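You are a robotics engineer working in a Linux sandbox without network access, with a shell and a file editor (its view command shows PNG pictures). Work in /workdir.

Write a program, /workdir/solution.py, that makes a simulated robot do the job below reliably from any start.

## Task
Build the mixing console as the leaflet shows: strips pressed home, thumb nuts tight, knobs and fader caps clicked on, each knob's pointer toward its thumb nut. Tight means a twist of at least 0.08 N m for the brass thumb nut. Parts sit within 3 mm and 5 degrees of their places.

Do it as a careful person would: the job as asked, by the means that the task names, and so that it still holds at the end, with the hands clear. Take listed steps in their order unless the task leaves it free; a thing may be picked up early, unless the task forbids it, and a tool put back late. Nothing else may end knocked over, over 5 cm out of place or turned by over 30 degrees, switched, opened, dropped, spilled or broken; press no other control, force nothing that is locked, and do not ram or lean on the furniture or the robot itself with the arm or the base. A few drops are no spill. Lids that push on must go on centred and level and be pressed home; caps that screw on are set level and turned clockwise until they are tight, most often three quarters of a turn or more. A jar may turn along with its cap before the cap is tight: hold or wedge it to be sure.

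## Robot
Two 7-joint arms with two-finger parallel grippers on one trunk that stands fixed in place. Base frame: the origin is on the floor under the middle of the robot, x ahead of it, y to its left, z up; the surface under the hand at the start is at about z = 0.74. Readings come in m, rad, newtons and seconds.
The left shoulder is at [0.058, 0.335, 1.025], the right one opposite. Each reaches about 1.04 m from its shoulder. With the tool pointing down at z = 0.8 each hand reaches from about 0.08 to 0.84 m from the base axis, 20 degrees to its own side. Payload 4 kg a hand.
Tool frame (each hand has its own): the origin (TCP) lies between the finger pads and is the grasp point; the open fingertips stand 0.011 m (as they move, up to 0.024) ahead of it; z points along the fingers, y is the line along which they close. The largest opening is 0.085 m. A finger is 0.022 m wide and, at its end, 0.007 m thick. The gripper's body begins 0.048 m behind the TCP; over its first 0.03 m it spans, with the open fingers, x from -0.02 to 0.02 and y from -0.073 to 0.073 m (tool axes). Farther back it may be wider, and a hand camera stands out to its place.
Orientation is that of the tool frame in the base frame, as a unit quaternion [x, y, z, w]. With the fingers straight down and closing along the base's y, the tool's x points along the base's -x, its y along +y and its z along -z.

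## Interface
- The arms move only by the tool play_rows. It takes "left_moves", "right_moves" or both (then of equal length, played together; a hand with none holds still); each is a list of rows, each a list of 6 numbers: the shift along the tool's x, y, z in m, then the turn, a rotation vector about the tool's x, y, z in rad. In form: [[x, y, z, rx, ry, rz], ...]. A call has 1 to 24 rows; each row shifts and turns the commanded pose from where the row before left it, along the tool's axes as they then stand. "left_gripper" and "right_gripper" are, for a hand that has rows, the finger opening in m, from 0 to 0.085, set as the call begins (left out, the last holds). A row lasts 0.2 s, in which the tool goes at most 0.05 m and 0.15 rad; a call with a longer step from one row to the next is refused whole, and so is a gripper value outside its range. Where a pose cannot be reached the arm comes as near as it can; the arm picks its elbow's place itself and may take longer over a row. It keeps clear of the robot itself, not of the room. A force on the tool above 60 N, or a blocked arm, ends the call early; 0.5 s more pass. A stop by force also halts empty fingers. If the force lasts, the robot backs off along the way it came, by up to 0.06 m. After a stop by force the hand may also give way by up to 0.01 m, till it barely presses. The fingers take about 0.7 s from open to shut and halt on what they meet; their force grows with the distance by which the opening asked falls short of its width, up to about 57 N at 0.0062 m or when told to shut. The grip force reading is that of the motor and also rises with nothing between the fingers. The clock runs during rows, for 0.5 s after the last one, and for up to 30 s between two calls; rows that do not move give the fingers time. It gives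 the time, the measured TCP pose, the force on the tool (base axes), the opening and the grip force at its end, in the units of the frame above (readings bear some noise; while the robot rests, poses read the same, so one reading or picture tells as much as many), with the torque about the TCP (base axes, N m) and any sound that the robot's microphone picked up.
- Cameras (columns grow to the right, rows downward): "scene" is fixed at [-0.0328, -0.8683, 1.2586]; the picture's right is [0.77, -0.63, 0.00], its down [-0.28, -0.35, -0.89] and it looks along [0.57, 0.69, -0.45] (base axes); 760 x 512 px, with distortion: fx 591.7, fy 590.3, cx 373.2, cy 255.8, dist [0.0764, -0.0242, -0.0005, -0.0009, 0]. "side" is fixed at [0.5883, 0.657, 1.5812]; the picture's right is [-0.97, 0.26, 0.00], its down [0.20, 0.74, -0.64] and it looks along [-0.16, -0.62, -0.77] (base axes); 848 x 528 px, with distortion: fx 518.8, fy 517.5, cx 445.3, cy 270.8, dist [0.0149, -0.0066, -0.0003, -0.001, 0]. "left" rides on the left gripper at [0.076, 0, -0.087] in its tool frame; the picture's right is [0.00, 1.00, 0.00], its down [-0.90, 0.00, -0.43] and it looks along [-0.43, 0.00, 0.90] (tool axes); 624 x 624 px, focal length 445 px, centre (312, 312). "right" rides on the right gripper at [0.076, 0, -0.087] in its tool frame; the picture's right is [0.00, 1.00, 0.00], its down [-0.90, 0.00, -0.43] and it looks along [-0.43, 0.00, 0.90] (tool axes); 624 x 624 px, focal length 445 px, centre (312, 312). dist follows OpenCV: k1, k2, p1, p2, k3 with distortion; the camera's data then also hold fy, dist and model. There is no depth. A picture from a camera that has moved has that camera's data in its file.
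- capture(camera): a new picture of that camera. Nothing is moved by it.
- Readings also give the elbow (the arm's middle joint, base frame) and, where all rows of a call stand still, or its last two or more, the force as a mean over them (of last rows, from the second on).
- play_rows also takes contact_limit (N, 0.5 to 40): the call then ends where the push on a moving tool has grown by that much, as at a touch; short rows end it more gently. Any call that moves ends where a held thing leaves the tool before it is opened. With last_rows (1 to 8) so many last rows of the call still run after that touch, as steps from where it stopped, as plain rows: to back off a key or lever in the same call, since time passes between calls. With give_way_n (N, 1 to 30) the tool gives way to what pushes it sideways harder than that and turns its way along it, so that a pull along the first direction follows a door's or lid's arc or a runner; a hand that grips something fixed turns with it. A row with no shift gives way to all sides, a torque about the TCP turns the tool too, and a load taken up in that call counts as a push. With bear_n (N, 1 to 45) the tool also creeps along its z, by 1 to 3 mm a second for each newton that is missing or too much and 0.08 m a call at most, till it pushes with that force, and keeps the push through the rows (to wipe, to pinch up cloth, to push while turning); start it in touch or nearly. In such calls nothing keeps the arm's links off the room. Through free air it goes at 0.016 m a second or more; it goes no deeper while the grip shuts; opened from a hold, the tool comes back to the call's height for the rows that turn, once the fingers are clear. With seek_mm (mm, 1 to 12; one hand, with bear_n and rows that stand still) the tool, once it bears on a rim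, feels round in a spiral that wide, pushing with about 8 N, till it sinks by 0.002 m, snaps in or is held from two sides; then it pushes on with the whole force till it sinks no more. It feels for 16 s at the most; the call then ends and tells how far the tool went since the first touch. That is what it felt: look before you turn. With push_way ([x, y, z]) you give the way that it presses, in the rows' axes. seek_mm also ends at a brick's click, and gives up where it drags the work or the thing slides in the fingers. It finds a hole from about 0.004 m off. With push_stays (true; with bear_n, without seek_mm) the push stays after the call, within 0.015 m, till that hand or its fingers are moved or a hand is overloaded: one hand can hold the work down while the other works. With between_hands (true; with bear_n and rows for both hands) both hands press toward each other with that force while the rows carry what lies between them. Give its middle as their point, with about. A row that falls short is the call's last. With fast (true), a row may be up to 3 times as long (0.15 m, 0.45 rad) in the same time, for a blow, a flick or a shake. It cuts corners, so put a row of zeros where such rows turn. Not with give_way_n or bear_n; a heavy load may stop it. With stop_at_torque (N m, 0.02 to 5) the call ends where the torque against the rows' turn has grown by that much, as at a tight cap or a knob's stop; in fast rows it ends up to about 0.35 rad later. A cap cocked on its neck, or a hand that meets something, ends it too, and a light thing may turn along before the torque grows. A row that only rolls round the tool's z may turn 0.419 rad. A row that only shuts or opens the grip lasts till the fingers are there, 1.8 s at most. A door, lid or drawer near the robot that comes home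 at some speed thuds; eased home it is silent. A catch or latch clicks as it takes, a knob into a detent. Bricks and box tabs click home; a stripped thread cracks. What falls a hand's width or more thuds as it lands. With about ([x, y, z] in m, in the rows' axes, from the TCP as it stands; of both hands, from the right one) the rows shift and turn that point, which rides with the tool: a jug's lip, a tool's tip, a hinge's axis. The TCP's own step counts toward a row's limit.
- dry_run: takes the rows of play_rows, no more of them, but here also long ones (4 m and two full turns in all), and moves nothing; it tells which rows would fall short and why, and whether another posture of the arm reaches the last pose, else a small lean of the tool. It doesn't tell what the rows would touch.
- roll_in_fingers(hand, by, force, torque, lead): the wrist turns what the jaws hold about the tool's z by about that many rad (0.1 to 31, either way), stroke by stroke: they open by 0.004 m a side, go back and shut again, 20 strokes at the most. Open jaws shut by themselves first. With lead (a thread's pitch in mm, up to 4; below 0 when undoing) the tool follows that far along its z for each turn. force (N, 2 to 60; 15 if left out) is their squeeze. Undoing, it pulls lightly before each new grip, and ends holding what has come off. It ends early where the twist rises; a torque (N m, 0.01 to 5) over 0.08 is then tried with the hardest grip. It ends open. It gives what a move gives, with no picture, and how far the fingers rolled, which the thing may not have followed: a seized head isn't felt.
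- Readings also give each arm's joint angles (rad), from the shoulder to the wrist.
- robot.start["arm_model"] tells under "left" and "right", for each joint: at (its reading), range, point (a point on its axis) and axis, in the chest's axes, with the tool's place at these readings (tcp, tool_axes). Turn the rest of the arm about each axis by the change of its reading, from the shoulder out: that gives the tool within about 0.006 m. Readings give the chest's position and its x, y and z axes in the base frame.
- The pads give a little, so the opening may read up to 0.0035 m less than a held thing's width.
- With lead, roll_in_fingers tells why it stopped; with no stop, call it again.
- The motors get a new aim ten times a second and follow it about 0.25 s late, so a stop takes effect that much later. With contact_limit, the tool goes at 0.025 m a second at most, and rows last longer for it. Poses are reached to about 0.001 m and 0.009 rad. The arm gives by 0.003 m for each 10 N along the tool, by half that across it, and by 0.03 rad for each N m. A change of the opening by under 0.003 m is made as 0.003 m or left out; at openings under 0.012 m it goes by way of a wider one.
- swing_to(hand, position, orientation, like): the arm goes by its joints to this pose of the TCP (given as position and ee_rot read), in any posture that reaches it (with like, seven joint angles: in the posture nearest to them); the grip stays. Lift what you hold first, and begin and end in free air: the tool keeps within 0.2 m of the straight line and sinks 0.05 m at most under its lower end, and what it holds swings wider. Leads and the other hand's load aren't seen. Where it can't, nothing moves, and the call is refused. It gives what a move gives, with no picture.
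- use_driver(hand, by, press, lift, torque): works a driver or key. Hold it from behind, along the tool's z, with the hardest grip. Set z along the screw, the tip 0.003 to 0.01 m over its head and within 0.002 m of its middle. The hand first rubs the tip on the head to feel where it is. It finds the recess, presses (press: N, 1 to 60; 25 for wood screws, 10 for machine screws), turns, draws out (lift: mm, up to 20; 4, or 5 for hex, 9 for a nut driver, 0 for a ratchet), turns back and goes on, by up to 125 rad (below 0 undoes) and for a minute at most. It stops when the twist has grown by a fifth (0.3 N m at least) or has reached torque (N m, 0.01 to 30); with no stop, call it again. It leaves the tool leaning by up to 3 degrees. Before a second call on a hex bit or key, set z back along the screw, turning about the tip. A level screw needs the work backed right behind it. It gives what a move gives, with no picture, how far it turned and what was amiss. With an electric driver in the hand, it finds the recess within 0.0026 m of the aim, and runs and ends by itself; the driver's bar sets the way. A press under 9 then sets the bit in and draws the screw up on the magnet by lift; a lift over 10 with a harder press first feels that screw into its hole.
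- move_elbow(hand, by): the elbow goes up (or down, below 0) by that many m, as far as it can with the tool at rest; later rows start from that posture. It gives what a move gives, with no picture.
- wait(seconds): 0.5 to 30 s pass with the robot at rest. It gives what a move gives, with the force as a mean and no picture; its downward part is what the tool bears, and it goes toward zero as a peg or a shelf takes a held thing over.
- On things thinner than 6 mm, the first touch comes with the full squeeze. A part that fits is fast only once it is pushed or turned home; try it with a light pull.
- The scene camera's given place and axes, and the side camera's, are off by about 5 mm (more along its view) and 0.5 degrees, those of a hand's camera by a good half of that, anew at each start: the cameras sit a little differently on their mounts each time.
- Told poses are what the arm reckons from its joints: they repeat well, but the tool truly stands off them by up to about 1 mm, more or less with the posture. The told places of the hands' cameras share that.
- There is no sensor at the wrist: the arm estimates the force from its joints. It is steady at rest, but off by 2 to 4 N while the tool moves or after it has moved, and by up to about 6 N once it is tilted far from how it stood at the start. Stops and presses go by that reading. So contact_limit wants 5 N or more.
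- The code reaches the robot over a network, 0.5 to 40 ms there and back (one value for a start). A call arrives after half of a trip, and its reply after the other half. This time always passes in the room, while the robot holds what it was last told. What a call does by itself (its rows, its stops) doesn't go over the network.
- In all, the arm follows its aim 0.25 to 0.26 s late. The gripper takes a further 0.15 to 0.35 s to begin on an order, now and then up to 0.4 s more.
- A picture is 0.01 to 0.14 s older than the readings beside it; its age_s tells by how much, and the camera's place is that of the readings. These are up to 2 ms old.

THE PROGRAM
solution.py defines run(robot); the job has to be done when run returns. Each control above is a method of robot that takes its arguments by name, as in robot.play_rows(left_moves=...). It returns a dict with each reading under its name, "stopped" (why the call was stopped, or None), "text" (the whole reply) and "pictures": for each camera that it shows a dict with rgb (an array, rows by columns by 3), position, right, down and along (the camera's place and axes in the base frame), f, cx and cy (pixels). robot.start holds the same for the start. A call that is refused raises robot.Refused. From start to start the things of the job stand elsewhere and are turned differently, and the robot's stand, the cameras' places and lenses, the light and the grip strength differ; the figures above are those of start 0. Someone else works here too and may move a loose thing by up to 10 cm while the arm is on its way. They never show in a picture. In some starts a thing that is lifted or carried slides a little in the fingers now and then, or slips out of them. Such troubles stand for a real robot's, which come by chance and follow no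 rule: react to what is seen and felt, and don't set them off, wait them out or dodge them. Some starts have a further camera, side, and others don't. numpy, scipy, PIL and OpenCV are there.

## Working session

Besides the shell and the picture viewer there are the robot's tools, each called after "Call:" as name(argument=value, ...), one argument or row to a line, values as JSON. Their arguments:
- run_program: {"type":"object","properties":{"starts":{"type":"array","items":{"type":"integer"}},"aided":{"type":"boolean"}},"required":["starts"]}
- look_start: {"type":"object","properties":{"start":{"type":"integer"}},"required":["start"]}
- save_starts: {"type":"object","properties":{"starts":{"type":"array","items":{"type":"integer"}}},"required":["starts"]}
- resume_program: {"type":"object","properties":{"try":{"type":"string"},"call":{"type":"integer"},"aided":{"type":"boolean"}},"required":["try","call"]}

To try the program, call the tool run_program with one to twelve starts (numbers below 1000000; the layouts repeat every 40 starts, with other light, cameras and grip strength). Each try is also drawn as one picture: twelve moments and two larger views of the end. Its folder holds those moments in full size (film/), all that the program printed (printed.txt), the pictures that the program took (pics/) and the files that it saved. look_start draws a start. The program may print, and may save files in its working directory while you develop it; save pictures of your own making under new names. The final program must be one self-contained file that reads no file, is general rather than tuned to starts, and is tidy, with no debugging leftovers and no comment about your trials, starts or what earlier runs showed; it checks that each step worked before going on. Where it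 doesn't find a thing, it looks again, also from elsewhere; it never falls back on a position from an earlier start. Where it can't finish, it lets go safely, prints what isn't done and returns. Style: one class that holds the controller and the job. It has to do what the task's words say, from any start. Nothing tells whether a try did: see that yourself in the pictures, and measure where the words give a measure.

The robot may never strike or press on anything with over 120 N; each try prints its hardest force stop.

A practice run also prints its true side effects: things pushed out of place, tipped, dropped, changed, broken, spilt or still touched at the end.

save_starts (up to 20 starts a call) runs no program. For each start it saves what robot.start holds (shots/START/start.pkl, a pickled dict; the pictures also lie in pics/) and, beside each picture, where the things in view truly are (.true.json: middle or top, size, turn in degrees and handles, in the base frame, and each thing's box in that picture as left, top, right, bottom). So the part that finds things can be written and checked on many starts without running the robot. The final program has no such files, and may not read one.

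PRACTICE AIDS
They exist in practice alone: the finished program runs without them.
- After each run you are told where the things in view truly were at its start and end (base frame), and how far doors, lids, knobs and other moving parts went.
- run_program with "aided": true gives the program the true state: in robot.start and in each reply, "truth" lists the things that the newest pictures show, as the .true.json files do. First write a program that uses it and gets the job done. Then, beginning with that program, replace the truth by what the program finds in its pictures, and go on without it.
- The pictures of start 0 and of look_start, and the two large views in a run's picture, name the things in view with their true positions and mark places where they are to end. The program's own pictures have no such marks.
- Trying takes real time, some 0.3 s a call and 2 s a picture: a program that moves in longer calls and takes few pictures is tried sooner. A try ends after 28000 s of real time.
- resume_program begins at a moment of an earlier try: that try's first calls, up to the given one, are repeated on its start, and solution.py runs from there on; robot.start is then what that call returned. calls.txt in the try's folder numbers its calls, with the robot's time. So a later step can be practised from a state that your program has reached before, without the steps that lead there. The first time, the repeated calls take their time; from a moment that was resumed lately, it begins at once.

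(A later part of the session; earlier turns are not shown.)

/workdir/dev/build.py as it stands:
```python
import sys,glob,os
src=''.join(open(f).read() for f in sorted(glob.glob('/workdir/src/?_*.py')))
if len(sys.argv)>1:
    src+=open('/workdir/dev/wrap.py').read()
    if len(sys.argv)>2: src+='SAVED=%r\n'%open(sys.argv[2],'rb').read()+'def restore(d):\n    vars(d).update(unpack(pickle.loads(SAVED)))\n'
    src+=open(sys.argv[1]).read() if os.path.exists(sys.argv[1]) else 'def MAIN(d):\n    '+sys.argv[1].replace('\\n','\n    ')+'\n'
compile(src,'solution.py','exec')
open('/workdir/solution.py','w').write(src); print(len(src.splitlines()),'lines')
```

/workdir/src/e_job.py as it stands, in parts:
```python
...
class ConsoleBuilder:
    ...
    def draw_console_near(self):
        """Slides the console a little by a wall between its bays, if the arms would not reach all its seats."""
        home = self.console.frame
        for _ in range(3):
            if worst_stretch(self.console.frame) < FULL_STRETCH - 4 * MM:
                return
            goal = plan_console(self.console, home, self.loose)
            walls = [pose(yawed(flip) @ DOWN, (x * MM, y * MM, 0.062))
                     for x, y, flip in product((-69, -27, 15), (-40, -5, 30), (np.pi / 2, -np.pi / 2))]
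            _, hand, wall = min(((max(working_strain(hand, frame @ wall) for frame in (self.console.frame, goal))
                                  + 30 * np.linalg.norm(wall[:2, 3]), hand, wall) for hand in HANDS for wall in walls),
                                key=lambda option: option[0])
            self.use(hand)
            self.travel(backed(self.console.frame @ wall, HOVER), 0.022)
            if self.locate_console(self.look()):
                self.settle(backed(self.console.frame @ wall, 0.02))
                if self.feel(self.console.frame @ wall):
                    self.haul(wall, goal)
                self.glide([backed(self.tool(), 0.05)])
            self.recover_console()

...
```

Call:
run_program(
  starts=[1183,237,1094,1140,1275,23],
  aided=true,
)

```text
start 1183: the program crashed; ended at 104 s after 43 calls; force stops 0; side effects: none; picture: runs/032_start1183/film.png
truly, at the start (base frame, m): console frame middle [0.655, -0.086, 0.772], turned -93.0 degrees; red channel strip middle [0.62, -0.349, 0.772], turned -91.0 degrees; yellow channel strip middle [0.603, 0.106, 0.772], turned -91.0 degrees; green channel strip middle [0.632, 0.22, 0.76], turned -93.0 degrees; blue channel strip middle [0.624, -0.284, 0.772], turned -93.0 degrees; brass thumb nut middle [0.681, -0.558, 0.747], turned 165.0 degrees; brass thumb nut middle [0.646, -0.611, 0.747], turned -54.0 degrees; brass thumb nut middle [0.387, 0.152, 0.747], turned -131.0 degrees; brass thumb nut middle [0.84, 0.221, 0.747], turned 117.0 degrees; large red knob middle [0.467, 0.079, 0.749], turned 120.0 degrees; large yellow knob middle [0.72, -0.511, 0.749], turned 46.0 degrees; large green knob middle [0.578, -0.423, 0.749], turned -155.0 degrees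; large blue knob middle [0.689, 0.319, 0.749], turned 118.0 degrees; small red knob middle [0.519, 0.35, 0.749], turned -52.0 degrees; small yellow knob middle [0.62, -0.514, 0.749], turned -104.0 degrees; small green knob middle [0.464, -0.252, 0.749], turned -171.0 degrees
truly, at the end (base frame, m): console frame middle [0.618, -0.098, 0.772], turned -79.0 degrees; red channel strip middle [0.62, -0.349, 0.772], turned -91.0 degrees; yellow channel strip middle [0.603, 0.106, 0.772], turned -91.0 degrees; green channel strip middle [0.632, 0.22, 0.76], turned -93.0 degrees; blue channel strip middle [0.624, -0.284, 0.772], turned -93.0 degrees; brass thumb nut middle [0.681, -0.558, 0.747], turned 165.0 degrees; brass thumb nut middle [0.646, -0.611, 0.747], turned -54.0 degrees; brass thumb nut middle [0.387, 0.152, 0.747], turned -131.0 degrees; brass thumb nut middle [0.84, 0.221, 0.747], turned 117.0 degrees; large red knob middle [0.467, 0.079, 0.749], turned 120.0 degrees; large yellow knob middle [0.72, -0.511, 0.749], turned 46.0 degrees; large green knob middle [0.578, -0.423, 0.749], turned -155.0 degrees; large blue knob middle [0.689, 0.319, 0.749], turned 118.0 degrees; small red knob middle [0.519, 0.35, 0.749], turned -52.0 degrees; small yellow knob middle [0.62, -0.514, 0.749], turned -104.0 degrees; small green knob middle [0.464, -0.252, 0.749], turned -171.0 degrees
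survey 20 t 48.5 real 211
[654.9 -86.5 740.0|-93.0 t0.0] 0.7728 [614.9 -96.5 740.0|-75.0 t0.0] 0.7079
[618.7 -99.3 739.9|-79.1 t0.0] 0.7184
dev

start 237: the program crashed; ended at 109 s after 45 calls; force stops 0; side effects: none; picture: runs/032_start237/film.png
truly, at the start (base frame, m): console frame middle [0.695, 0.028, 0.772], turned 0.0 degrees; red channel strip middle [0.638, -0.21, 0.772], turned -87.0 degrees; yellow channel strip middle [0.666, 0.223, 0.772], turned -86.0 degrees; green channel strip middle [0.766, 0.5, 0.76], turned 5.0 degrees; blue channel strip middle [0.616, -0.132, 0.772], turned -81.0 degrees; brass thumb nut middle [0.771, -0.2, 0.747], turned 99.0 degrees; brass thumb nut middle [0.764, -0.286, 0.747], turned -153.0 degrees; brass thumb nut middle [0.613, 0.566, 0.747], turned -112.0 degrees; brass thumb nut middle [0.62, 0.382, 0.747], turned -99.0 degrees; large red knob middle [0.81, 0.233, 0.749], turned -135.0 degrees; large yellow knob middle [0.577, -0.288, 0.749], turned 50.0 degrees; large green knob middle [0.692, -0.285, 0.749], turned 125.0 degrees; large blue knob middle [0.466, 0.211, 0.749], turned 99.0 degrees; small red knob middle [0.644, 0.283, 0.749], turned 41.0 degrees; small yellow knob middle [0.905, -0.228, 0.749], turned 4.0 degrees; small green knob middle [0.45, -0.26, 0.749], turned -107.0 degrees
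truly, at the end (base frame, m): console frame middle [0.655, 0.042, 0.772], turned 0.0 degrees; red channel strip middle [0.638, -0.21, 0.772], turned -87.0 degrees; yellow channel strip middle [0.666, 0.223, 0.772], turned -86.0 degrees; green channel strip middle [0.766, 0.5, 0.76], turned 5.0 degrees; blue channel strip middle [0.616, -0.132, 0.772], turned -81.0 degrees; brass thumb nut middle [0.771, -0.2, 0.747], turned 99.0 degrees; brass thumb nut middle [0.764, -0.286, 0.747], turned -153.0 degrees; brass thumb nut middle [0.613, 0.566, 0.747], turned -112.0 degrees; brass thumb nut middle [0.62, 0.382, 0.747], turned -99.0 degrees; large red knob middle [0.81, 0.233, 0.749], turned -135.0 degrees; large yellow knob middle [0.577, -0.288, 0.749], turned 50.0 degrees; large green knob middle [0.692, -0.285, 0.749], turned 125.0 degrees; large blue knob middle [0.466, 0.211, 0.749], turned 99.0 degrees; small red knob middle [0.644, 0.283, 0.749], turned 41.0 degrees; small yellow knob middle [0.905, -0.228, 0.749], turned 4.0 degrees; small green knob middle [0.45, -0.26, 0.749], turned -107.0 degrees
survey 20 t 46.1 real 221
[694.7 26.7 740.0|0.4 t0.0] 0.7598 [654.7 41.7 740.0|0.4 t0.0] 0.7184
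[654.0 41.9 739.6|0.1 t0.0] 0.7175
dev

start 1094: the program crashed; ended at 109 s after 45 calls; force stops 0; side effects: none; picture: runs/032_start1094/film.png
truly, at the start (base frame, m): console frame middle [0.686, 0.01, 0.772], turned 3.0 degrees; red channel strip middle [0.725, -0.242, 0.772], turned -90.0 degrees; yellow channel strip middle [0.625, 0.177, 0.772], turned -79.0 degrees; green channel strip middle [0.739, 0.262, 0.772], turned -93.0 degrees; blue channel strip middle [0.673, -0.163, 0.76], turned -83.0 degrees; brass thumb nut middle [0.514, -0.291, 0.747], turned -103.0 degrees; brass thumb nut middle [0.856, -0.286, 0.747], turned -172.0 degrees; brass thumb nut middle [0.575, 0.444, 0.747], turned -34.0 degrees; brass thumb nut middle [0.802, 0.182, 0.747], turned -48.0 degrees; large red knob middle [0.748, 0.424, 0.749], turned -24.0 degrees; large yellow knob middle [0.714, -0.458, 0.749], turned -84.0 degrees; large green knob middle [0.551, -0.358, 0.749], turned -43.0 degrees; large blue knob middle [0.487, 0.219, 0.749], turned -168.0 degrees; small red knob middle [0.476, 0.285, 0.749], turned -167.0 degrees; small yellow knob middle [0.808, -0.357, 0.749], turned 141.0 degrees; small green knob middle [0.788, -0.414, 0.749], turned 179.0 degrees
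truly, at the end (base frame, m): console frame middle [0.644, -0.005, 0.772], turned -3.0 degrees; red channel strip middle [0.725, -0.242, 0.772], turned -90.0 degrees; yellow channel strip middle [0.625, 0.177, 0.772], turned -79.0 degrees; green channel strip middle [0.739, 0.262, 0.772], turned -93.0 degrees; blue channel strip middle [0.673, -0.163, 0.76], turned -83.0 degrees; brass thumb nut middle [0.514, -0.291, 0.747], turned -103.0 degrees; brass thumb nut middle [0.856, -0.286, 0.747], turned -172.0 degrees; brass thumb nut middle [0.575, 0.444, 0.747], turned -34.0 degrees; brass thumb nut middle [0.802, 0.182, 0.747], turned -48.0 degrees; large red knob middle [0.748, 0.424, 0.749], turned -24.0 degrees; large yellow knob middle [0.714, -0.458, 0.749], turned -84.0 degrees; large green knob middle [0.551, -0.358, 0.749], turned -43.0 degrees; large blue knob middle [0.487, 0.219, 0.749], turned -168.0 degrees; small red knob middle [0.476, 0.285, 0.749], turned -167.0 degrees; small yellow knob middle [0.808, -0.357, 0.749], turned 141.0 degrees; small green knob middle [0.788, -0.414, 0.749], turned 179.0 degrees
survey 20 t 47.4 real 231
[686.0 9.6 740.0|2.9 t0.0] 0.7573 [646.0 -5.4 740.0|-0.1 t0.0] 0.7143
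[644.9 -5.2 739.7|-2.9 t0.0] 0.7127
dev

start 1140: the program crashed; ended at 102 s after 43 calls; force stops 0; side effects: none; picture: runs/032_start1140/film.png
truly, at the start (base frame, m): console frame middle [0.633, -0.034, 0.772], turned -88.0 degrees; red channel strip middle [0.677, -0.345, 0.76], turned -88.0 degrees; yellow channel strip middle [0.674, 0.152, 0.772], turned -103.0 degrees; green channel strip middle [0.916, 0.211, 0.76], turned 142.0 degrees; blue channel strip middle [0.632, -0.231, 0.76], turned 89.0 degrees; brass thumb nut middle [0.499, -0.169, 0.747], turned -86.0 degrees; brass thumb nut middle [0.936, -0.387, 0.747], turned 38.0 degrees; brass thumb nut middle [0.559, 0.483, 0.747], turned -129.0 degrees; brass thumb nut middle [0.805, 0.459, 0.747], turned -104.0 degrees; large red knob middle [0.773, 0.393, 0.749], turned -151.0 degrees; large yellow knob middle [0.576, -0.583, 0.749], turned 138.0 degrees; large green knob middle [0.477, -0.359, 0.749], turned 30.0 degrees; large blue knob middle [0.465, 0.183, 0.749], turned 108.0 degrees; small red knob middle [0.515, 0.294, 0.749], turned -115.0 degrees; small yellow knob middle [0.844, -0.385, 0.749], turned 94.0 degrees; small green knob middle [0.601, -0.486, 0.749], turned 60.0 degrees
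truly, at the end (base frame, m): console frame middle [0.6, -0.04, 0.772], turned -78.0 degrees; red channel strip middle [0.677, -0.345, 0.76], turned -88.0 degrees; yellow channel strip middle [0.674, 0.152, 0.772], turned -103.0 degrees; green channel strip middle [0.916, 0.211, 0.76], turned 142.0 degrees; blue channel strip middle [0.632, -0.231, 0.76], turned 89.0 degrees; brass thumb nut middle [0.499, -0.169, 0.747], turned -86.0 degrees; brass thumb nut middle [0.936, -0.387, 0.747], turned 38.0 degrees; brass thumb nut middle [0.559, 0.483, 0.747], turned -129.0 degrees; brass thumb nut middle [0.805, 0.459, 0.747], turned -104.0 degrees; large red knob middle [0.773, 0.393, 0.749], turned -151.0 degrees; large yellow knob middle [0.576, -0.583, 0.749], turned 138.0 degrees; large green knob middle [0.477, -0.359, 0.749], turned 30.0 degrees; large blue knob middle [0.465, 0.183, 0.749], turned 108.0 degrees; small red knob middle [0.515, 0.294, 0.749], turned -115.0 degrees; small yellow knob middle [0.844, -0.385, 0.749], turned 94.0 degrees; small green knob middle [0.601, -0.486, 0.749], turned 60.0 degrees
survey 21 t 46.4 real 220
[633.0 -34.2 740.0|-88.2 t0.0] 0.7412 [598.0 -39.2 740.0|-82.2 t0.0] 0.7079
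[599.7 -39.9 739.7|-77.7 t0.0] 0.7104
dev

start 1275: the program crashed; ended at 100 s after 42 calls; force stops 0; side effects: none; picture: runs/032_start1275/film.png
truly, at the start (base frame, m): console frame middle [0.619, 0.006, 0.772], turned -86.0 degrees; red channel strip middle [0.515, -0.255, 0.76], turned 86.0 degrees; yellow channel strip middle [0.628, 0.178, 0.772], turned -90.0 degrees; green channel strip middle [0.633, 0.267, 0.772], turned -86.0 degrees; blue channel strip middle [0.626, -0.166, 0.772], turned -91.0 degrees; brass thumb nut middle [0.686, -0.329, 0.747], turned -130.0 degrees; brass thumb nut middle [0.794, -0.277, 0.747], turned 12.0 degrees; brass thumb nut middle [0.81, 0.244, 0.747], turned -141.0 degrees; brass thumb nut middle [0.7, 0.39, 0.747], turned 37.0 degrees; large red knob middle [0.649, 0.526, 0.749], turned -142.0 degrees; large yellow knob middle [0.526, -0.37, 0.749], turned -39.0 degrees; large green knob middle [0.823, -0.39, 0.749], turned -11.0 degrees; large blue knob middle [0.444, 0.24, 0.749], turned 31.0 degrees; small red knob middle [0.4, 0.312, 0.749], turned -108.0 degrees; small yellow knob middle [0.635, -0.468, 0.749], turned -29.0 degrees; small green knob middle [0.624, -0.422, 0.749], turned 131.0 degrees
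truly, at the end (base frame, m): console frame middle [0.597, 0.003, 0.772], turned -86.0 degrees; red channel strip middle [0.515, -0.255, 0.76], turned 86.0 degrees; yellow channel strip middle [0.628, 0.178, 0.772], turned -90.0 degrees; green channel strip middle [0.633, 0.267, 0.772], turned -86.0 degrees; blue channel strip middle [0.626, -0.166, 0.772], turned -91.0 degrees; brass thumb nut middle [0.686, -0.329, 0.747], turned -130.0 degrees; brass thumb nut middle [0.794, -0.277, 0.747], turned 12.0 degrees; brass thumb nut middle [0.81, 0.244, 0.747], turned -141.0 degrees; brass thumb nut middle [0.7, 0.39, 0.747], turned 37.0 degrees; large red knob middle [0.649, 0.526, 0.749], turned -142.0 degrees; large yellow knob middle [0.526, -0.37, 0.749], turned -39.0 degrees; large green knob middle [0.823, -0.39, 0.749], turned -11.0 degrees; large blue knob middle [0.444, 0.24, 0.749], turned 31.0 degrees; small red knob middle [0.4, 0.312, 0.749], turned -108.0 degrees; small yellow knob middle [0.635, -0.468, 0.749], turned -29.0 degrees; small green knob middle [0.624, -0.422, 0.749], turned 131.0 degrees
survey 20 t 46.4 real 226
[618.2 6.9 740.0|-86.0 t0.0] 0.7286 [593.2 6.9 740.0|-86.0 t0.0] 0.7064
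[595.8 3.8 739.6|-86.4 t0.0] 0.7097
dev

start 23: the program crashed; ended at 104 s after 43 calls; force stops 0; side effects: none; picture: runs/032_start23/film.png
truly, at the start (base frame, m): console frame middle [0.655, -0.086, 0.772], turned -93.0 degrees; red channel strip middle [0.62, -0.349, 0.772], turned -91.0 degrees; yellow channel strip middle [0.603, 0.106, 0.772], turned -91.0 degrees; green channel strip middle [0.632, 0.22, 0.76], turned -93.0 degrees; blue channel strip middle [0.624, -0.284, 0.772], turned -93.0 degrees; brass thumb nut middle [0.681, -0.558, 0.747], turned 165.0 degrees; brass thumb nut middle [0.646, -0.611, 0.747], turned -54.0 degrees; brass thumb nut middle [0.387, 0.152, 0.747], turned -131.0 degrees; brass thumb nut middle [0.84, 0.221, 0.747], turned 117.0 degrees; large red knob middle [0.467, 0.079, 0.749], turned 120.0 degrees; large yellow knob middle [0.72, -0.511, 0.749], turned 46.0 degrees; large green knob middle [0.578, -0.423, 0.749], turned -155.0 degrees; large blue knob middle [0.689, 0.319, 0.749], turned 118.0 degrees; small red knob middle [0.519, 0.35, 0.749], turned -52.0 degrees; small yellow knob middle [0.62, -0.514, 0.749], turned -104.0 degrees; small green knob middle [0.464, -0.252, 0.749], turned -171.0 degrees
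truly, at the end (base frame, m): console frame middle [0.617, -0.097, 0.772], turned -77.0 degrees; red channel strip middle [0.62, -0.349, 0.772], turned -91.0 degrees; yellow channel strip middle [0.603, 0.106, 0.772], turned -91.0 degrees; green channel strip middle [0.632, 0.22, 0.76], turned -93.0 degrees; blue channel strip middle [0.624, -0.284, 0.772], turned -93.0 degrees; brass thumb nut middle [0.681, -0.558, 0.747], turned 165.0 degrees; brass thumb nut middle [0.646, -0.611, 0.747], turned -54.0 degrees; brass thumb nut middle [0.387, 0.152, 0.747], turned -131.0 degrees; brass thumb nut middle [0.84, 0.221, 0.747], turned 117.0 degrees; large red knob middle [0.467, 0.079, 0.749], turned 120.0 degrees; large yellow knob middle [0.72, -0.511, 0.749], turned 46.0 degrees; large green knob middle [0.578, -0.423, 0.749], turned -155.0 degrees; large blue knob middle [0.689, 0.319, 0.749], turned 118.0 degrees; small red knob middle [0.519, 0.35, 0.749], turned -52.0 degrees; small yellow knob middle [0.62, -0.514, 0.749], turned -104.0 degrees; small green knob middle [0.464, -0.252, 0.749], turned -171.0 degrees
survey 20 t 47.3 real 199
[653.8 -85.6 740.0|-92.9 t0.0] 0.7720 [613.8 -95.6 740.0|-74.9 t0.0] 0.7072
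[616.6 -97.4 740.1|-77.0 t0.0] 0.7113
dev
```

```bash
cd /workdir && sed -i 's/FULL_STRETCH - 4 \* MM:/FULL_STRETCH - 6 * MM:/' src/e_job.py && grep -n "FULL_STRETCH - " src/e_job.py && sed -n '/^survey/,/park/p' runs/032_start1183/log.txt | cut -c1-150 | sed -n 6,14p; python3 dev/build.py "d.build()"
```

```text
639:            if worst_stretch(self.console.frame) < FULL_STRETCH - 6 * MM:
   c32 t85 r n1  [648.8 -101.0 822.4|177.0 t0.3] w22.3 [-2.3 -0.8 -1.7] q0.4,1.0,-0.0 r0.43/0.43 
   c33 t85 r n1  [649.0 -101.0 822.4|177.0 t0.3] w22.3 [-2.  -0.7 -1.7] q0.4,1.0,-0.0 r0.43/0.43 
   c34 t87 r n6 L [649.1 -102.2 802.4|177.0 t0.5] w22.3 [-0.7  0.8 -1.2] q0.4,1.0,-0.0 r0.43/0.42 
   c35 t88 r n1  [648.9 -101.2 802.4|177.0 t0.4] w6.9 [-1.6  2.1 -1. ] q0.4,1.0,-0.0 r0.43/0.43 
   c36 t91 r n10  [619.8 -114.0 800.9|-162.4 t1.1] w10.8 [ 8.1  2.2 -2.1] q0.3,0.9,-0.1 r0.13/0.07 
   c37 t92 r n2  [614.0 -115.1 801.2|-160.5 t0.0] w10.3 [ 8.   0.6 -2. ] q0.3,0.9,-0.1 r0.10/0.04 
   c38 t93 r n1  [613.5 -115.1 801.3|-160.5 t0.3] w10.3 [ 6.7 -2.6 -4.6] q0.3,0.9,-0.1 r0.10/0.04 
   c39 t94 r n1  [613.7 -115.1 801.3|-160.7 t0.3] w22.3 [-2.4 -0.6 -1.2] q0.3,0.9,-0.1 r0.10/0.04 
   c40 t95 r n2  [608.5 -108.8 854.0|-158.4 t0.9] w22.3 [-2.5 -0.2 -1.2] q0.3,0.9,-0.1 r0.07/0.01 
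2113 lines
```

Call:
run_program(
  starts=[1289,1183,1094,1140,237,2009,2023,2035],
  aided=true,
)

```text
start 1289: the program ran to its end; ended at 1612 s after 637 calls; force stops 0; side effects: none; picture: runs/033_start1289/film.png
truly, at the start (base frame, m): console frame middle [0.542, 0.071, 0.772], turned -90.0 degrees; red channel strip middle [0.572, -0.216, 0.772], turned -95.0 degrees; yellow channel strip middle [0.558, 0.246, 0.772], turned -87.0 degrees; green channel strip middle [0.564, 0.312, 0.772], turned -88.0 degrees; blue channel strip middle [0.605, -0.125, 0.772], turned -83.0 degrees; brass thumb nut middle [0.718, -0.276, 0.747], turned -34.0 degrees; brass thumb nut middle [0.358, -0.218, 0.747], turned 9.0 degrees; brass thumb nut middle [0.695, 0.342, 0.747], turned 131.0 degrees; brass thumb nut middle [0.698, 0.496, 0.747], turned -176.0 degrees; large red knob middle [0.475, 0.39, 0.749], turned -120.0 degrees; large yellow knob middle [0.748, -0.388, 0.749], turned -80.0 degrees; large green knob middle [0.429, -0.472, 0.749], turned 84.0 degrees; large blue knob middle [0.639, 0.478, 0.749], turned 110.0 degrees; small red knob middle [0.558, 0.369, 0.749], turned 35.0 degrees; small yellow knob middle [0.593, -0.392, 0.749], turned 154.0 degrees; small green knob middle [0.682, 0.046, 0.749], turned -87.0 degrees
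truly, at the end (base frame, m): console frame middle [0.542, 0.071, 0.772], turned -90.0 degrees; red channel strip middle [0.55, 0.161, 0.783], turned -90.0 degrees; yellow channel strip middle [0.551, 0.119, 0.783], turned -90.0 degrees; green channel strip middle [0.551, 0.077, 0.783], turned -90.0 degrees; blue channel strip middle [0.551, 0.035, 0.783], turned -90.0 degrees; brass thumb nut middle [0.627, 0.035, 0.801], turned -122.0 degrees; brass thumb nut middle [0.626, 0.161, 0.801], turned -79.0 degrees; brass thumb nut middle [0.627, 0.119, 0.801], turned 42.0 degrees; brass thumb nut middle [0.627, 0.077, 0.801], turned 97.0 degrees; large red knob middle [0.591, 0.161, 0.804], turned -90.0 degrees; large yellow knob middle [0.592, 0.119, 0.804], turned -90.0 degrees; large green knob middle [0.592, 0.077, 0.804], turned -90.0 degrees; large blue knob middle [0.592, 0.035, 0.804], turned -89.0 degrees; small red knob middle [0.559, 0.161, 0.804], turned -89.0 degrees; small yellow knob middle [0.56, 0.119, 0.804], turned -90.0 degrees; small green knob middle [0.56, 0.077, 0.804], turned -89.0 degrees
survey 21 t 57.2 real 337
blue large knob: the large knob has slipped
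twist -20.1
twist -9.9
The console is built.
t 1611.8 real 2030 calls 637

start 1183: the program ran to its end; ended at 1641 s after 664 calls; force stops 0; side effects: none; picture: runs/033_start1183/film.png
truly, at the start (base frame, m): console frame middle [0.655, -0.086, 0.772], turned -93.0 degrees; red channel strip middle [0.62, -0.349, 0.772], turned -91.0 degrees; yellow channel strip middle [0.603, 0.106, 0.772], turned -91.0 degrees; green channel strip middle [0.632, 0.22, 0.76], turned -93.0 degrees; blue channel strip middle [0.624, -0.284, 0.772], turned -93.0 degrees; brass thumb nut middle [0.681, -0.558, 0.747], turned 165.0 degrees; brass thumb nut middle [0.646, -0.611, 0.747], turned -54.0 degrees; brass thumb nut middle [0.387, 0.152, 0.747], turned -131.0 degrees; brass thumb nut middle [0.84, 0.221, 0.747], turned 117.0 degrees; large red knob middle [0.467, 0.079, 0.749], turned 120.0 degrees; large yellow knob middle [0.72, -0.511, 0.749], turned 46.0 degrees; large green knob middle [0.578, -0.423, 0.749], turned -155.0 degrees; large blue knob middle [0.689, 0.319, 0.749], turned 118.0 degrees; small red knob middle [0.519, 0.35, 0.749], turned -52.0 degrees; small yellow knob middle [0.62, -0.514, 0.749], turned -104.0 degrees; small green knob middle [0.464, -0.252, 0.749], turned -171.0 degrees
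truly, at the end (base frame, m): console frame middle [0.62, -0.098, 0.772], turned -80.0 degrees; red channel strip middle [0.612, -0.008, 0.783], turned -80.0 degrees; yellow channel strip middle [0.619, -0.049, 0.783], turned -80.0 degrees; green channel strip middle [0.627, -0.09, 0.783], turned -79.0 degrees; blue channel strip middle [0.634, -0.131, 0.783], turned -80.0 degrees; brass thumb nut middle [0.702, -0.077, 0.801], turned 86.0 degrees; brass thumb nut middle [0.709, -0.118, 0.801], turned -133.0 degrees; brass thumb nut middle [0.687, 0.006, 0.801], turned 150.0 degrees; brass thumb nut middle [0.694, -0.035, 0.801], turned 42.0 degrees; large red knob middle [0.652, 0.0, 0.804], turned -79.0 degrees; large yellow knob middle [0.66, -0.042, 0.804], turned -79.0 degrees; large green knob middle [0.667, -0.083, 0.804], turned -79.0 degrees; large blue knob middle [0.675, -0.124, 0.804], turned -80.0 degrees; small red knob middle [0.621, -0.006, 0.804], turned -81.0 degrees; small yellow knob middle [0.628, -0.047, 0.804], turned -79.0 degrees; small green knob middle [0.636, -0.088, 0.804], turned -81.0 degrees
survey 20 t 47.0 real 317
The console is built.
t 1641.2 real 1975 calls 664

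start 1094: the program ran to its end; ended at 1646 s after 674 calls; force stops 0; side effects: none; picture: runs/033_start1094/film.png
truly, at the start (base frame, m): console frame middle [0.686, 0.01, 0.772], turned 3.0 degrees; red channel strip middle [0.725, -0.242, 0.772], turned -90.0 degrees; yellow channel strip middle [0.625, 0.177, 0.772], turned -79.0 degrees; green channel strip middle [0.739, 0.262, 0.772], turned -93.0 degrees; blue channel strip middle [0.673, -0.163, 0.76], turned -83.0 degrees; brass thumb nut middle [0.514, -0.291, 0.747], turned -103.0 degrees; brass thumb nut middle [0.856, -0.286, 0.747], turned -172.0 degrees; brass thumb nut middle [0.575, 0.444, 0.747], turned -34.0 degrees; brass thumb nut middle [0.802, 0.182, 0.747], turned -48.0 degrees; large red knob middle [0.748, 0.424, 0.749], turned -24.0 degrees; large yellow knob middle [0.714, -0.458, 0.749], turned -84.0 degrees; large green knob middle [0.551, -0.358, 0.749], turned -43.0 degrees; large blue knob middle [0.487, 0.219, 0.749], turned -168.0 degrees; small red knob middle [0.476, 0.285, 0.749], turned -167.0 degrees; small yellow knob middle [0.808, -0.357, 0.749], turned 141.0 degrees; small green knob middle [0.788, -0.414, 0.749], turned 179.0 degrees
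truly, at the end (base frame, m): console frame middle [0.645, -0.002, 0.772], turned -3.0 degrees; red channel strip middle [0.556, 0.011, 0.783], turned -3.0 degrees; yellow channel strip middle [0.597, 0.009, 0.783], turned -3.0 degrees; green channel strip middle [0.639, 0.006, 0.783], turned -3.0 degrees; blue channel strip middle [0.681, 0.004, 0.783], turned -3.0 degrees; brass thumb nut middle [0.643, 0.082, 0.801], turned -107.0 degrees; brass thumb nut middle [0.685, 0.08, 0.801], turned -169.0 degrees; brass thumb nut middle [0.602, 0.085, 0.801], turned -37.0 degrees; brass thumb nut middle [0.56, 0.087, 0.801], turned -45.0 degrees; large red knob middle [0.558, 0.052, 0.804], turned -3.0 degrees; large yellow knob middle [0.6, 0.05, 0.804], turned -3.0 degrees; large green knob middle [0.642, 0.047, 0.804], turned -3.0 degrees; large blue knob middle [0.684, 0.045, 0.804], turned -3.0 degrees; small red knob middle [0.556, 0.02, 0.804], turned -3.0 degrees; small yellow knob middle [0.598, 0.018, 0.804], turned -4.0 degrees; small green knob middle [0.64, 0.015, 0.804], turned -4.0 degrees
survey 20 t 47.0 real 331
The console is built.
t 1645.8 real 2046 calls 674

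start 1140: the program ran to its end; ended at 1794 s after 791 calls; force stops 0; side effects: none; picture: runs/033_start1140/film.png
truly, at the start (base frame, m): console frame middle [0.633, -0.034, 0.772], turned -88.0 degrees; red channel strip middle [0.677, -0.345, 0.76], turned -88.0 degrees; yellow channel strip middle [0.674, 0.152, 0.772], turned -103.0 degrees; green channel strip middle [0.916, 0.211, 0.76], turned 142.0 degrees; blue channel strip middle [0.632, -0.231, 0.76], turned 89.0 degrees; brass thumb nut middle [0.499, -0.169, 0.747], turned -86.0 degrees; brass thumb nut middle [0.936, -0.387, 0.747], turned 38.0 degrees; brass thumb nut middle [0.559, 0.483, 0.747], turned -129.0 degrees; brass thumb nut middle [0.805, 0.459, 0.747], turned -104.0 degrees; large red knob middle [0.773, 0.393, 0.749], turned -151.0 degrees; large yellow knob middle [0.576, -0.583, 0.749], turned 138.0 degrees; large green knob middle [0.477, -0.359, 0.749], turned 30.0 degrees; large blue knob middle [0.465, 0.183, 0.749], turned 108.0 degrees; small red knob middle [0.515, 0.294, 0.749], turned -115.0 degrees; small yellow knob middle [0.844, -0.385, 0.749], turned 94.0 degrees; small green knob middle [0.601, -0.486, 0.749], turned 60.0 degrees
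truly, at the end (base frame, m): console frame middle [0.6, -0.041, 0.772], turned -78.0 degrees; red channel strip middle [0.589, 0.049, 0.783], turned -78.0 degrees; yellow channel strip middle [0.598, 0.008, 0.783], turned -78.0 degrees; green channel strip middle [0.607, -0.033, 0.783], turned -78.0 degrees; blue channel strip middle [0.616, -0.074, 0.783], turned -78.0 degrees; brass thumb nut middle [0.663, 0.065, 0.801], turned -161.0 degrees; brass thumb nut middle [0.69, -0.058, 0.801], turned -41.0 degrees; brass thumb nut middle [0.681, -0.017, 0.801], turned 158.0 degrees; brass thumb nut middle [0.672, 0.024, 0.801], turned 175.0 degrees; large red knob middle [0.629, 0.057, 0.804], turned -78.0 degrees; large yellow knob middle [0.638, 0.016, 0.804], turned -77.0 degrees; large green knob middle [0.647, -0.025, 0.804], turned -78.0 degrees; large blue knob middle [0.656, -0.066, 0.804], turned -78.0 degrees; small red knob middle [0.598, 0.05, 0.804], turned -78.0 degrees; small yellow knob middle [0.606, 0.01, 0.804], turned -78.0 degrees; small green knob middle [0.615, -0.032, 0.804], turned -78.0 degrees
survey 21 t 47.0 real 297
The console is built.
t 1794.3 real 2248 calls 791

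start 237: the program ran to its end; ended at 1745 s after 726 calls; force stops 0; side effects: none; picture: runs/033_start237/film.png
truly, at the start (base frame, m): console frame middle [0.695, 0.028, 0.772], turned 0.0 degrees; red channel strip middle [0.638, -0.21, 0.772], turned -87.0 degrees; yellow channel strip middle [0.666, 0.223, 0.772], turned -86.0 degrees; green channel strip middle [0.766, 0.5, 0.76], turned 5.0 degrees; blue channel strip middle [0.616, -0.132, 0.772], turned -81.0 degrees; brass thumb nut middle [0.771, -0.2, 0.747], turned 99.0 degrees; brass thumb nut middle [0.764, -0.286, 0.747], turned -153.0 degrees; brass thumb nut middle [0.613, 0.566, 0.747], turned -112.0 degrees; brass thumb nut middle [0.62, 0.382, 0.747], turned -99.0 degrees; large red knob middle [0.81, 0.233, 0.749], turned -135.0 degrees; large yellow knob middle [0.577, -0.288, 0.749], turned 50.0 degrees; large green knob middle [0.692, -0.285, 0.749], turned 125.0 degrees; large blue knob middle [0.466, 0.211, 0.749], turned 99.0 degrees; small red knob middle [0.644, 0.283, 0.749], turned 41.0 degrees; small yellow knob middle [0.905, -0.228, 0.749], turned 4.0 degrees; small green knob middle [0.45, -0.26, 0.749], turned -107.0 degrees
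truly, at the end (base frame, m): console frame middle [0.655, 0.042, 0.772], turned 0.0 degrees; red channel strip middle [0.565, 0.051, 0.783], turned 0.0 degrees; yellow channel strip middle [0.607, 0.051, 0.783], turned 0.0 degrees; green channel strip middle [0.649, 0.051, 0.783], turned 0.0 degrees; blue channel strip middle [0.691, 0.051, 0.783], turned 0.0 degrees; brass thumb nut middle [0.566, 0.127, 0.801], turned 107.0 degrees; brass thumb nut middle [0.692, 0.127, 0.801], turned -149.0 degrees; brass thumb nut middle [0.65, 0.127, 0.801], turned -114.0 degrees; brass thumb nut middle [0.608, 0.127, 0.801], turned -95.0 degrees; large red knob middle [0.565, 0.092, 0.804], turned 1.0 degrees; large yellow knob middle [0.607, 0.092, 0.804], turned 0.0 degrees; large green knob middle [0.649, 0.092, 0.804], turned 0.0 degrees; large blue knob middle [0.692, 0.092, 0.804], turned -2.0 degrees; small red knob middle [0.565, 0.06, 0.804], turned 1.0 degrees; small yellow knob middle [0.607, 0.06, 0.804], turned 0.0 degrees; small green knob middle [0.649, 0.06, 0.804], turned -1.0 degrees
survey 20 t 47.1 real 322
The console is built.
t 1745.2 real 2211 calls 726

start 2009: the program ran to its end; ended at 1522 s after 591 calls; force stops 0; side effects: none; picture: runs/033_start2009/film.png
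truly, at the start (base frame, m): console frame middle [0.542, 0.071, 0.772], turned -90.0 degrees; red channel strip middle [0.572, -0.216, 0.772], turned -95.0 degrees; yellow channel strip middle [0.558, 0.246, 0.772], turned -87.0 degrees; green channel strip middle [0.564, 0.312, 0.772], turned -88.0 degrees; blue channel strip middle [0.605, -0.125, 0.772], turned -83.0 degrees; brass thumb nut middle [0.718, -0.276, 0.747], turned -34.0 degrees; brass thumb nut middle [0.358, -0.218, 0.747], turned 9.0 degrees; brass thumb nut middle [0.695, 0.342, 0.747], turned 131.0 degrees; brass thumb nut middle [0.698, 0.496, 0.747], turned -176.0 degrees; large red knob middle [0.475, 0.39, 0.749], turned -120.0 degrees; large yellow knob middle [0.748, -0.388, 0.749], turned -80.0 degrees; large green knob middle [0.429, -0.472, 0.749], turned 84.0 degrees; large blue knob middle [0.639, 0.478, 0.749], turned 110.0 degrees; small red knob middle [0.558, 0.369, 0.749], turned 35.0 degrees; small yellow knob middle [0.593, -0.392, 0.749], turned 154.0 degrees; small green knob middle [0.682, 0.046, 0.749], turned -87.0 degrees
truly, at the end (base frame, m): console frame middle [0.542, 0.071, 0.772], turned -90.0 degrees; red channel strip middle [0.55, 0.161, 0.783], turned -90.0 degrees; yellow channel strip middle [0.55, 0.119, 0.783], turned -90.0 degrees; green channel strip middle [0.551, 0.077, 0.783], turned -89.0 degrees; blue channel strip middle [0.551, 0.035, 0.783], turned -90.0 degrees; brass thumb nut middle [0.627, 0.036, 0.801], turned -122.0 degrees; brass thumb nut middle [0.626, 0.162, 0.801], turned -78.0 degrees; brass thumb nut middle [0.626, 0.12, 0.801], turned 42.0 degrees; brass thumb nut middle [0.627, 0.078, 0.801], turned 95.0 degrees; large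 red knob middle [0.591, 0.161, 0.804], turned -90.0 degrees; large yellow knob middle [0.591, 0.119, 0.804], turned -90.0 degrees; large green knob middle [0.592, 0.078, 0.804], turned -91.0 degrees; large blue knob middle [0.592, 0.035, 0.804], turned -90.0 degrees; small red knob middle [0.559, 0.161, 0.804], turned -89.0 degrees; small yellow knob middle [0.559, 0.119, 0.804], turned -90.0 degrees; small green knob middle [0.56, 0.077, 0.804], turned -89.0 degrees
survey 22 t 46.5 real 339
The console is built.
t 1522.0 real 1989 calls 591

start 2023: the program ran to its end; ended at 1598 s after 634 calls; force stops 0; side effects: none; picture: runs/033_start2023/film.png
truly, at the start (base frame, m): console frame middle [0.655, -0.086, 0.772], turned -93.0 degrees; red channel strip middle [0.62, -0.349, 0.772], turned -91.0 degrees; yellow channel strip middle [0.603, 0.106, 0.772], turned -91.0 degrees; green channel strip middle [0.632, 0.22, 0.76], turned -93.0 degrees; blue channel strip middle [0.624, -0.284, 0.772], turned -93.0 degrees; brass thumb nut middle [0.681, -0.558, 0.747], turned 165.0 degrees; brass thumb nut middle [0.646, -0.611, 0.747], turned -54.0 degrees; brass thumb nut middle [0.387, 0.152, 0.747], turned -131.0 degrees; brass thumb nut middle [0.84, 0.221, 0.747], turned 117.0 degrees; large red knob middle [0.467, 0.079, 0.749], turned 120.0 degrees; large yellow knob middle [0.72, -0.511, 0.749], turned 46.0 degrees; large green knob middle [0.578, -0.423, 0.749], turned -155.0 degrees; large blue knob middle [0.689, 0.319, 0.749], turned 118.0 degrees; small red knob middle [0.519, 0.35, 0.749], turned -52.0 degrees; small yellow knob middle [0.62, -0.514, 0.749], turned -104.0 degrees; small green knob middle [0.464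, -0.252, 0.749], turned -171.0 degrees
truly, at the end (base frame, m): console frame middle [0.619, -0.099, 0.772], turned -79.0 degrees; red channel strip middle [0.61, -0.009, 0.783], turned -79.0 degrees; yellow channel strip middle [0.618, -0.05, 0.783], turned -79.0 degrees; green channel strip middle [0.626, -0.091, 0.783], turned -79.0 degrees; blue channel strip middle [0.634, -0.133, 0.783], turned -79.0 degrees; brass thumb nut middle [0.701, -0.077, 0.801], turned 88.0 degrees; brass thumb nut middle [0.709, -0.118, 0.801], turned -134.0 degrees; brass thumb nut middle [0.685, 0.006, 0.801], turned 152.0 degrees; brass thumb nut middle [0.693, -0.036, 0.801], turned 39.0 degrees; large red knob middle [0.65, -0.001, 0.804], turned -81.0 degrees; large yellow knob middle [0.658, -0.043, 0.804], turned -79.0 degrees; large green knob middle [0.666, -0.083, 0.804], turned -79.0 degrees; large blue knob middle [0.674, -0.125, 0.804], turned -79.0 degrees; small red knob middle [0.619, -0.007, 0.804], turned -79.0 degrees; small yellow knob middle [0.627, -0.049, 0.804], turned -79.0 degrees; small green knob middle [0.635, -0.09, 0.804], turned -81.0 degrees
survey 20 t 48.4 real 288
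The console is built.
t 1598.1 real 1992 calls 634

start 2035: the program ran to its end; ended at 1614 s after 637 calls; force stops 0; side effects: none; picture: runs/033_start2035/film.png
truly, at the start (base frame, m): console frame middle [0.619, 0.006, 0.772], turned -86.0 degrees; red channel strip middle [0.515, -0.255, 0.76], turned 86.0 degrees; yellow channel strip middle [0.628, 0.178, 0.772], turned -90.0 degrees; green channel strip middle [0.633, 0.267, 0.772], turned -86.0 degrees; blue channel strip middle [0.626, -0.166, 0.772], turned -91.0 degrees; brass thumb nut middle [0.686, -0.329, 0.747], turned -130.0 degrees; brass thumb nut middle [0.794, -0.277, 0.747], turned 12.0 degrees; brass thumb nut middle [0.81, 0.244, 0.747], turned -141.0 degrees; brass thumb nut middle [0.7, 0.39, 0.747], turned 37.0 degrees; large red knob middle [0.649, 0.526, 0.749], turned -142.0 degrees; large yellow knob middle [0.526, -0.37, 0.749], turned -39.0 degrees; large green knob middle [0.823, -0.39, 0.749], turned -11.0 degrees; large blue knob middle [0.444, 0.24, 0.749], turned 31.0 degrees; small red knob middle [0.4, 0.312, 0.749], turned -108.0 degrees; small yellow knob middle [0.635, -0.468, 0.749], turned -29.0 degrees; small green knob middle [0.624, -0.422, 0.749], turned 131.0 degrees
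truly, at the end (base frame, m): console frame middle [0.598, 0.005, 0.772], turned -87.0 degrees; red channel strip middle [0.601, 0.095, 0.783], turned -87.0 degrees; yellow channel strip middle [0.604, 0.053, 0.783], turned -87.0 degrees; green channel strip middle [0.606, 0.011, 0.783], turned -87.0 degrees; blue channel strip middle [0.609, -0.031, 0.783], turned -87.0 degrees; brass thumb nut middle [0.677, 0.1, 0.801], turned 144.0 degrees; brass thumb nut middle [0.684, -0.026, 0.801], turned -75.0 degrees; brass thumb nut middle [0.679, 0.058, 0.801], turned 132.0 degrees; brass thumb nut middle [0.682, 0.016, 0.801], turned -46.0 degrees; large red knob middle [0.642, 0.097, 0.804], turned -86.0 degrees; large yellow knob middle [0.645, 0.055, 0.804], turned -87.0 degrees; large green knob middle [0.647, 0.014, 0.804], turned -86.0 degrees; large blue knob middle [0.65, -0.029, 0.804], turned -86.0 degrees; small red knob middle [0.61, 0.095, 0.804], turned -87.0 degrees; small yellow knob middle [0.613, 0.054, 0.804], turned -87.0 degrees; small green knob middle [0.615, 0.012, 0.804], turned -87.0 degrees
survey 20 t 46.9 real 330
The console is built.
t 1613.6 real 1967 calls 637
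```

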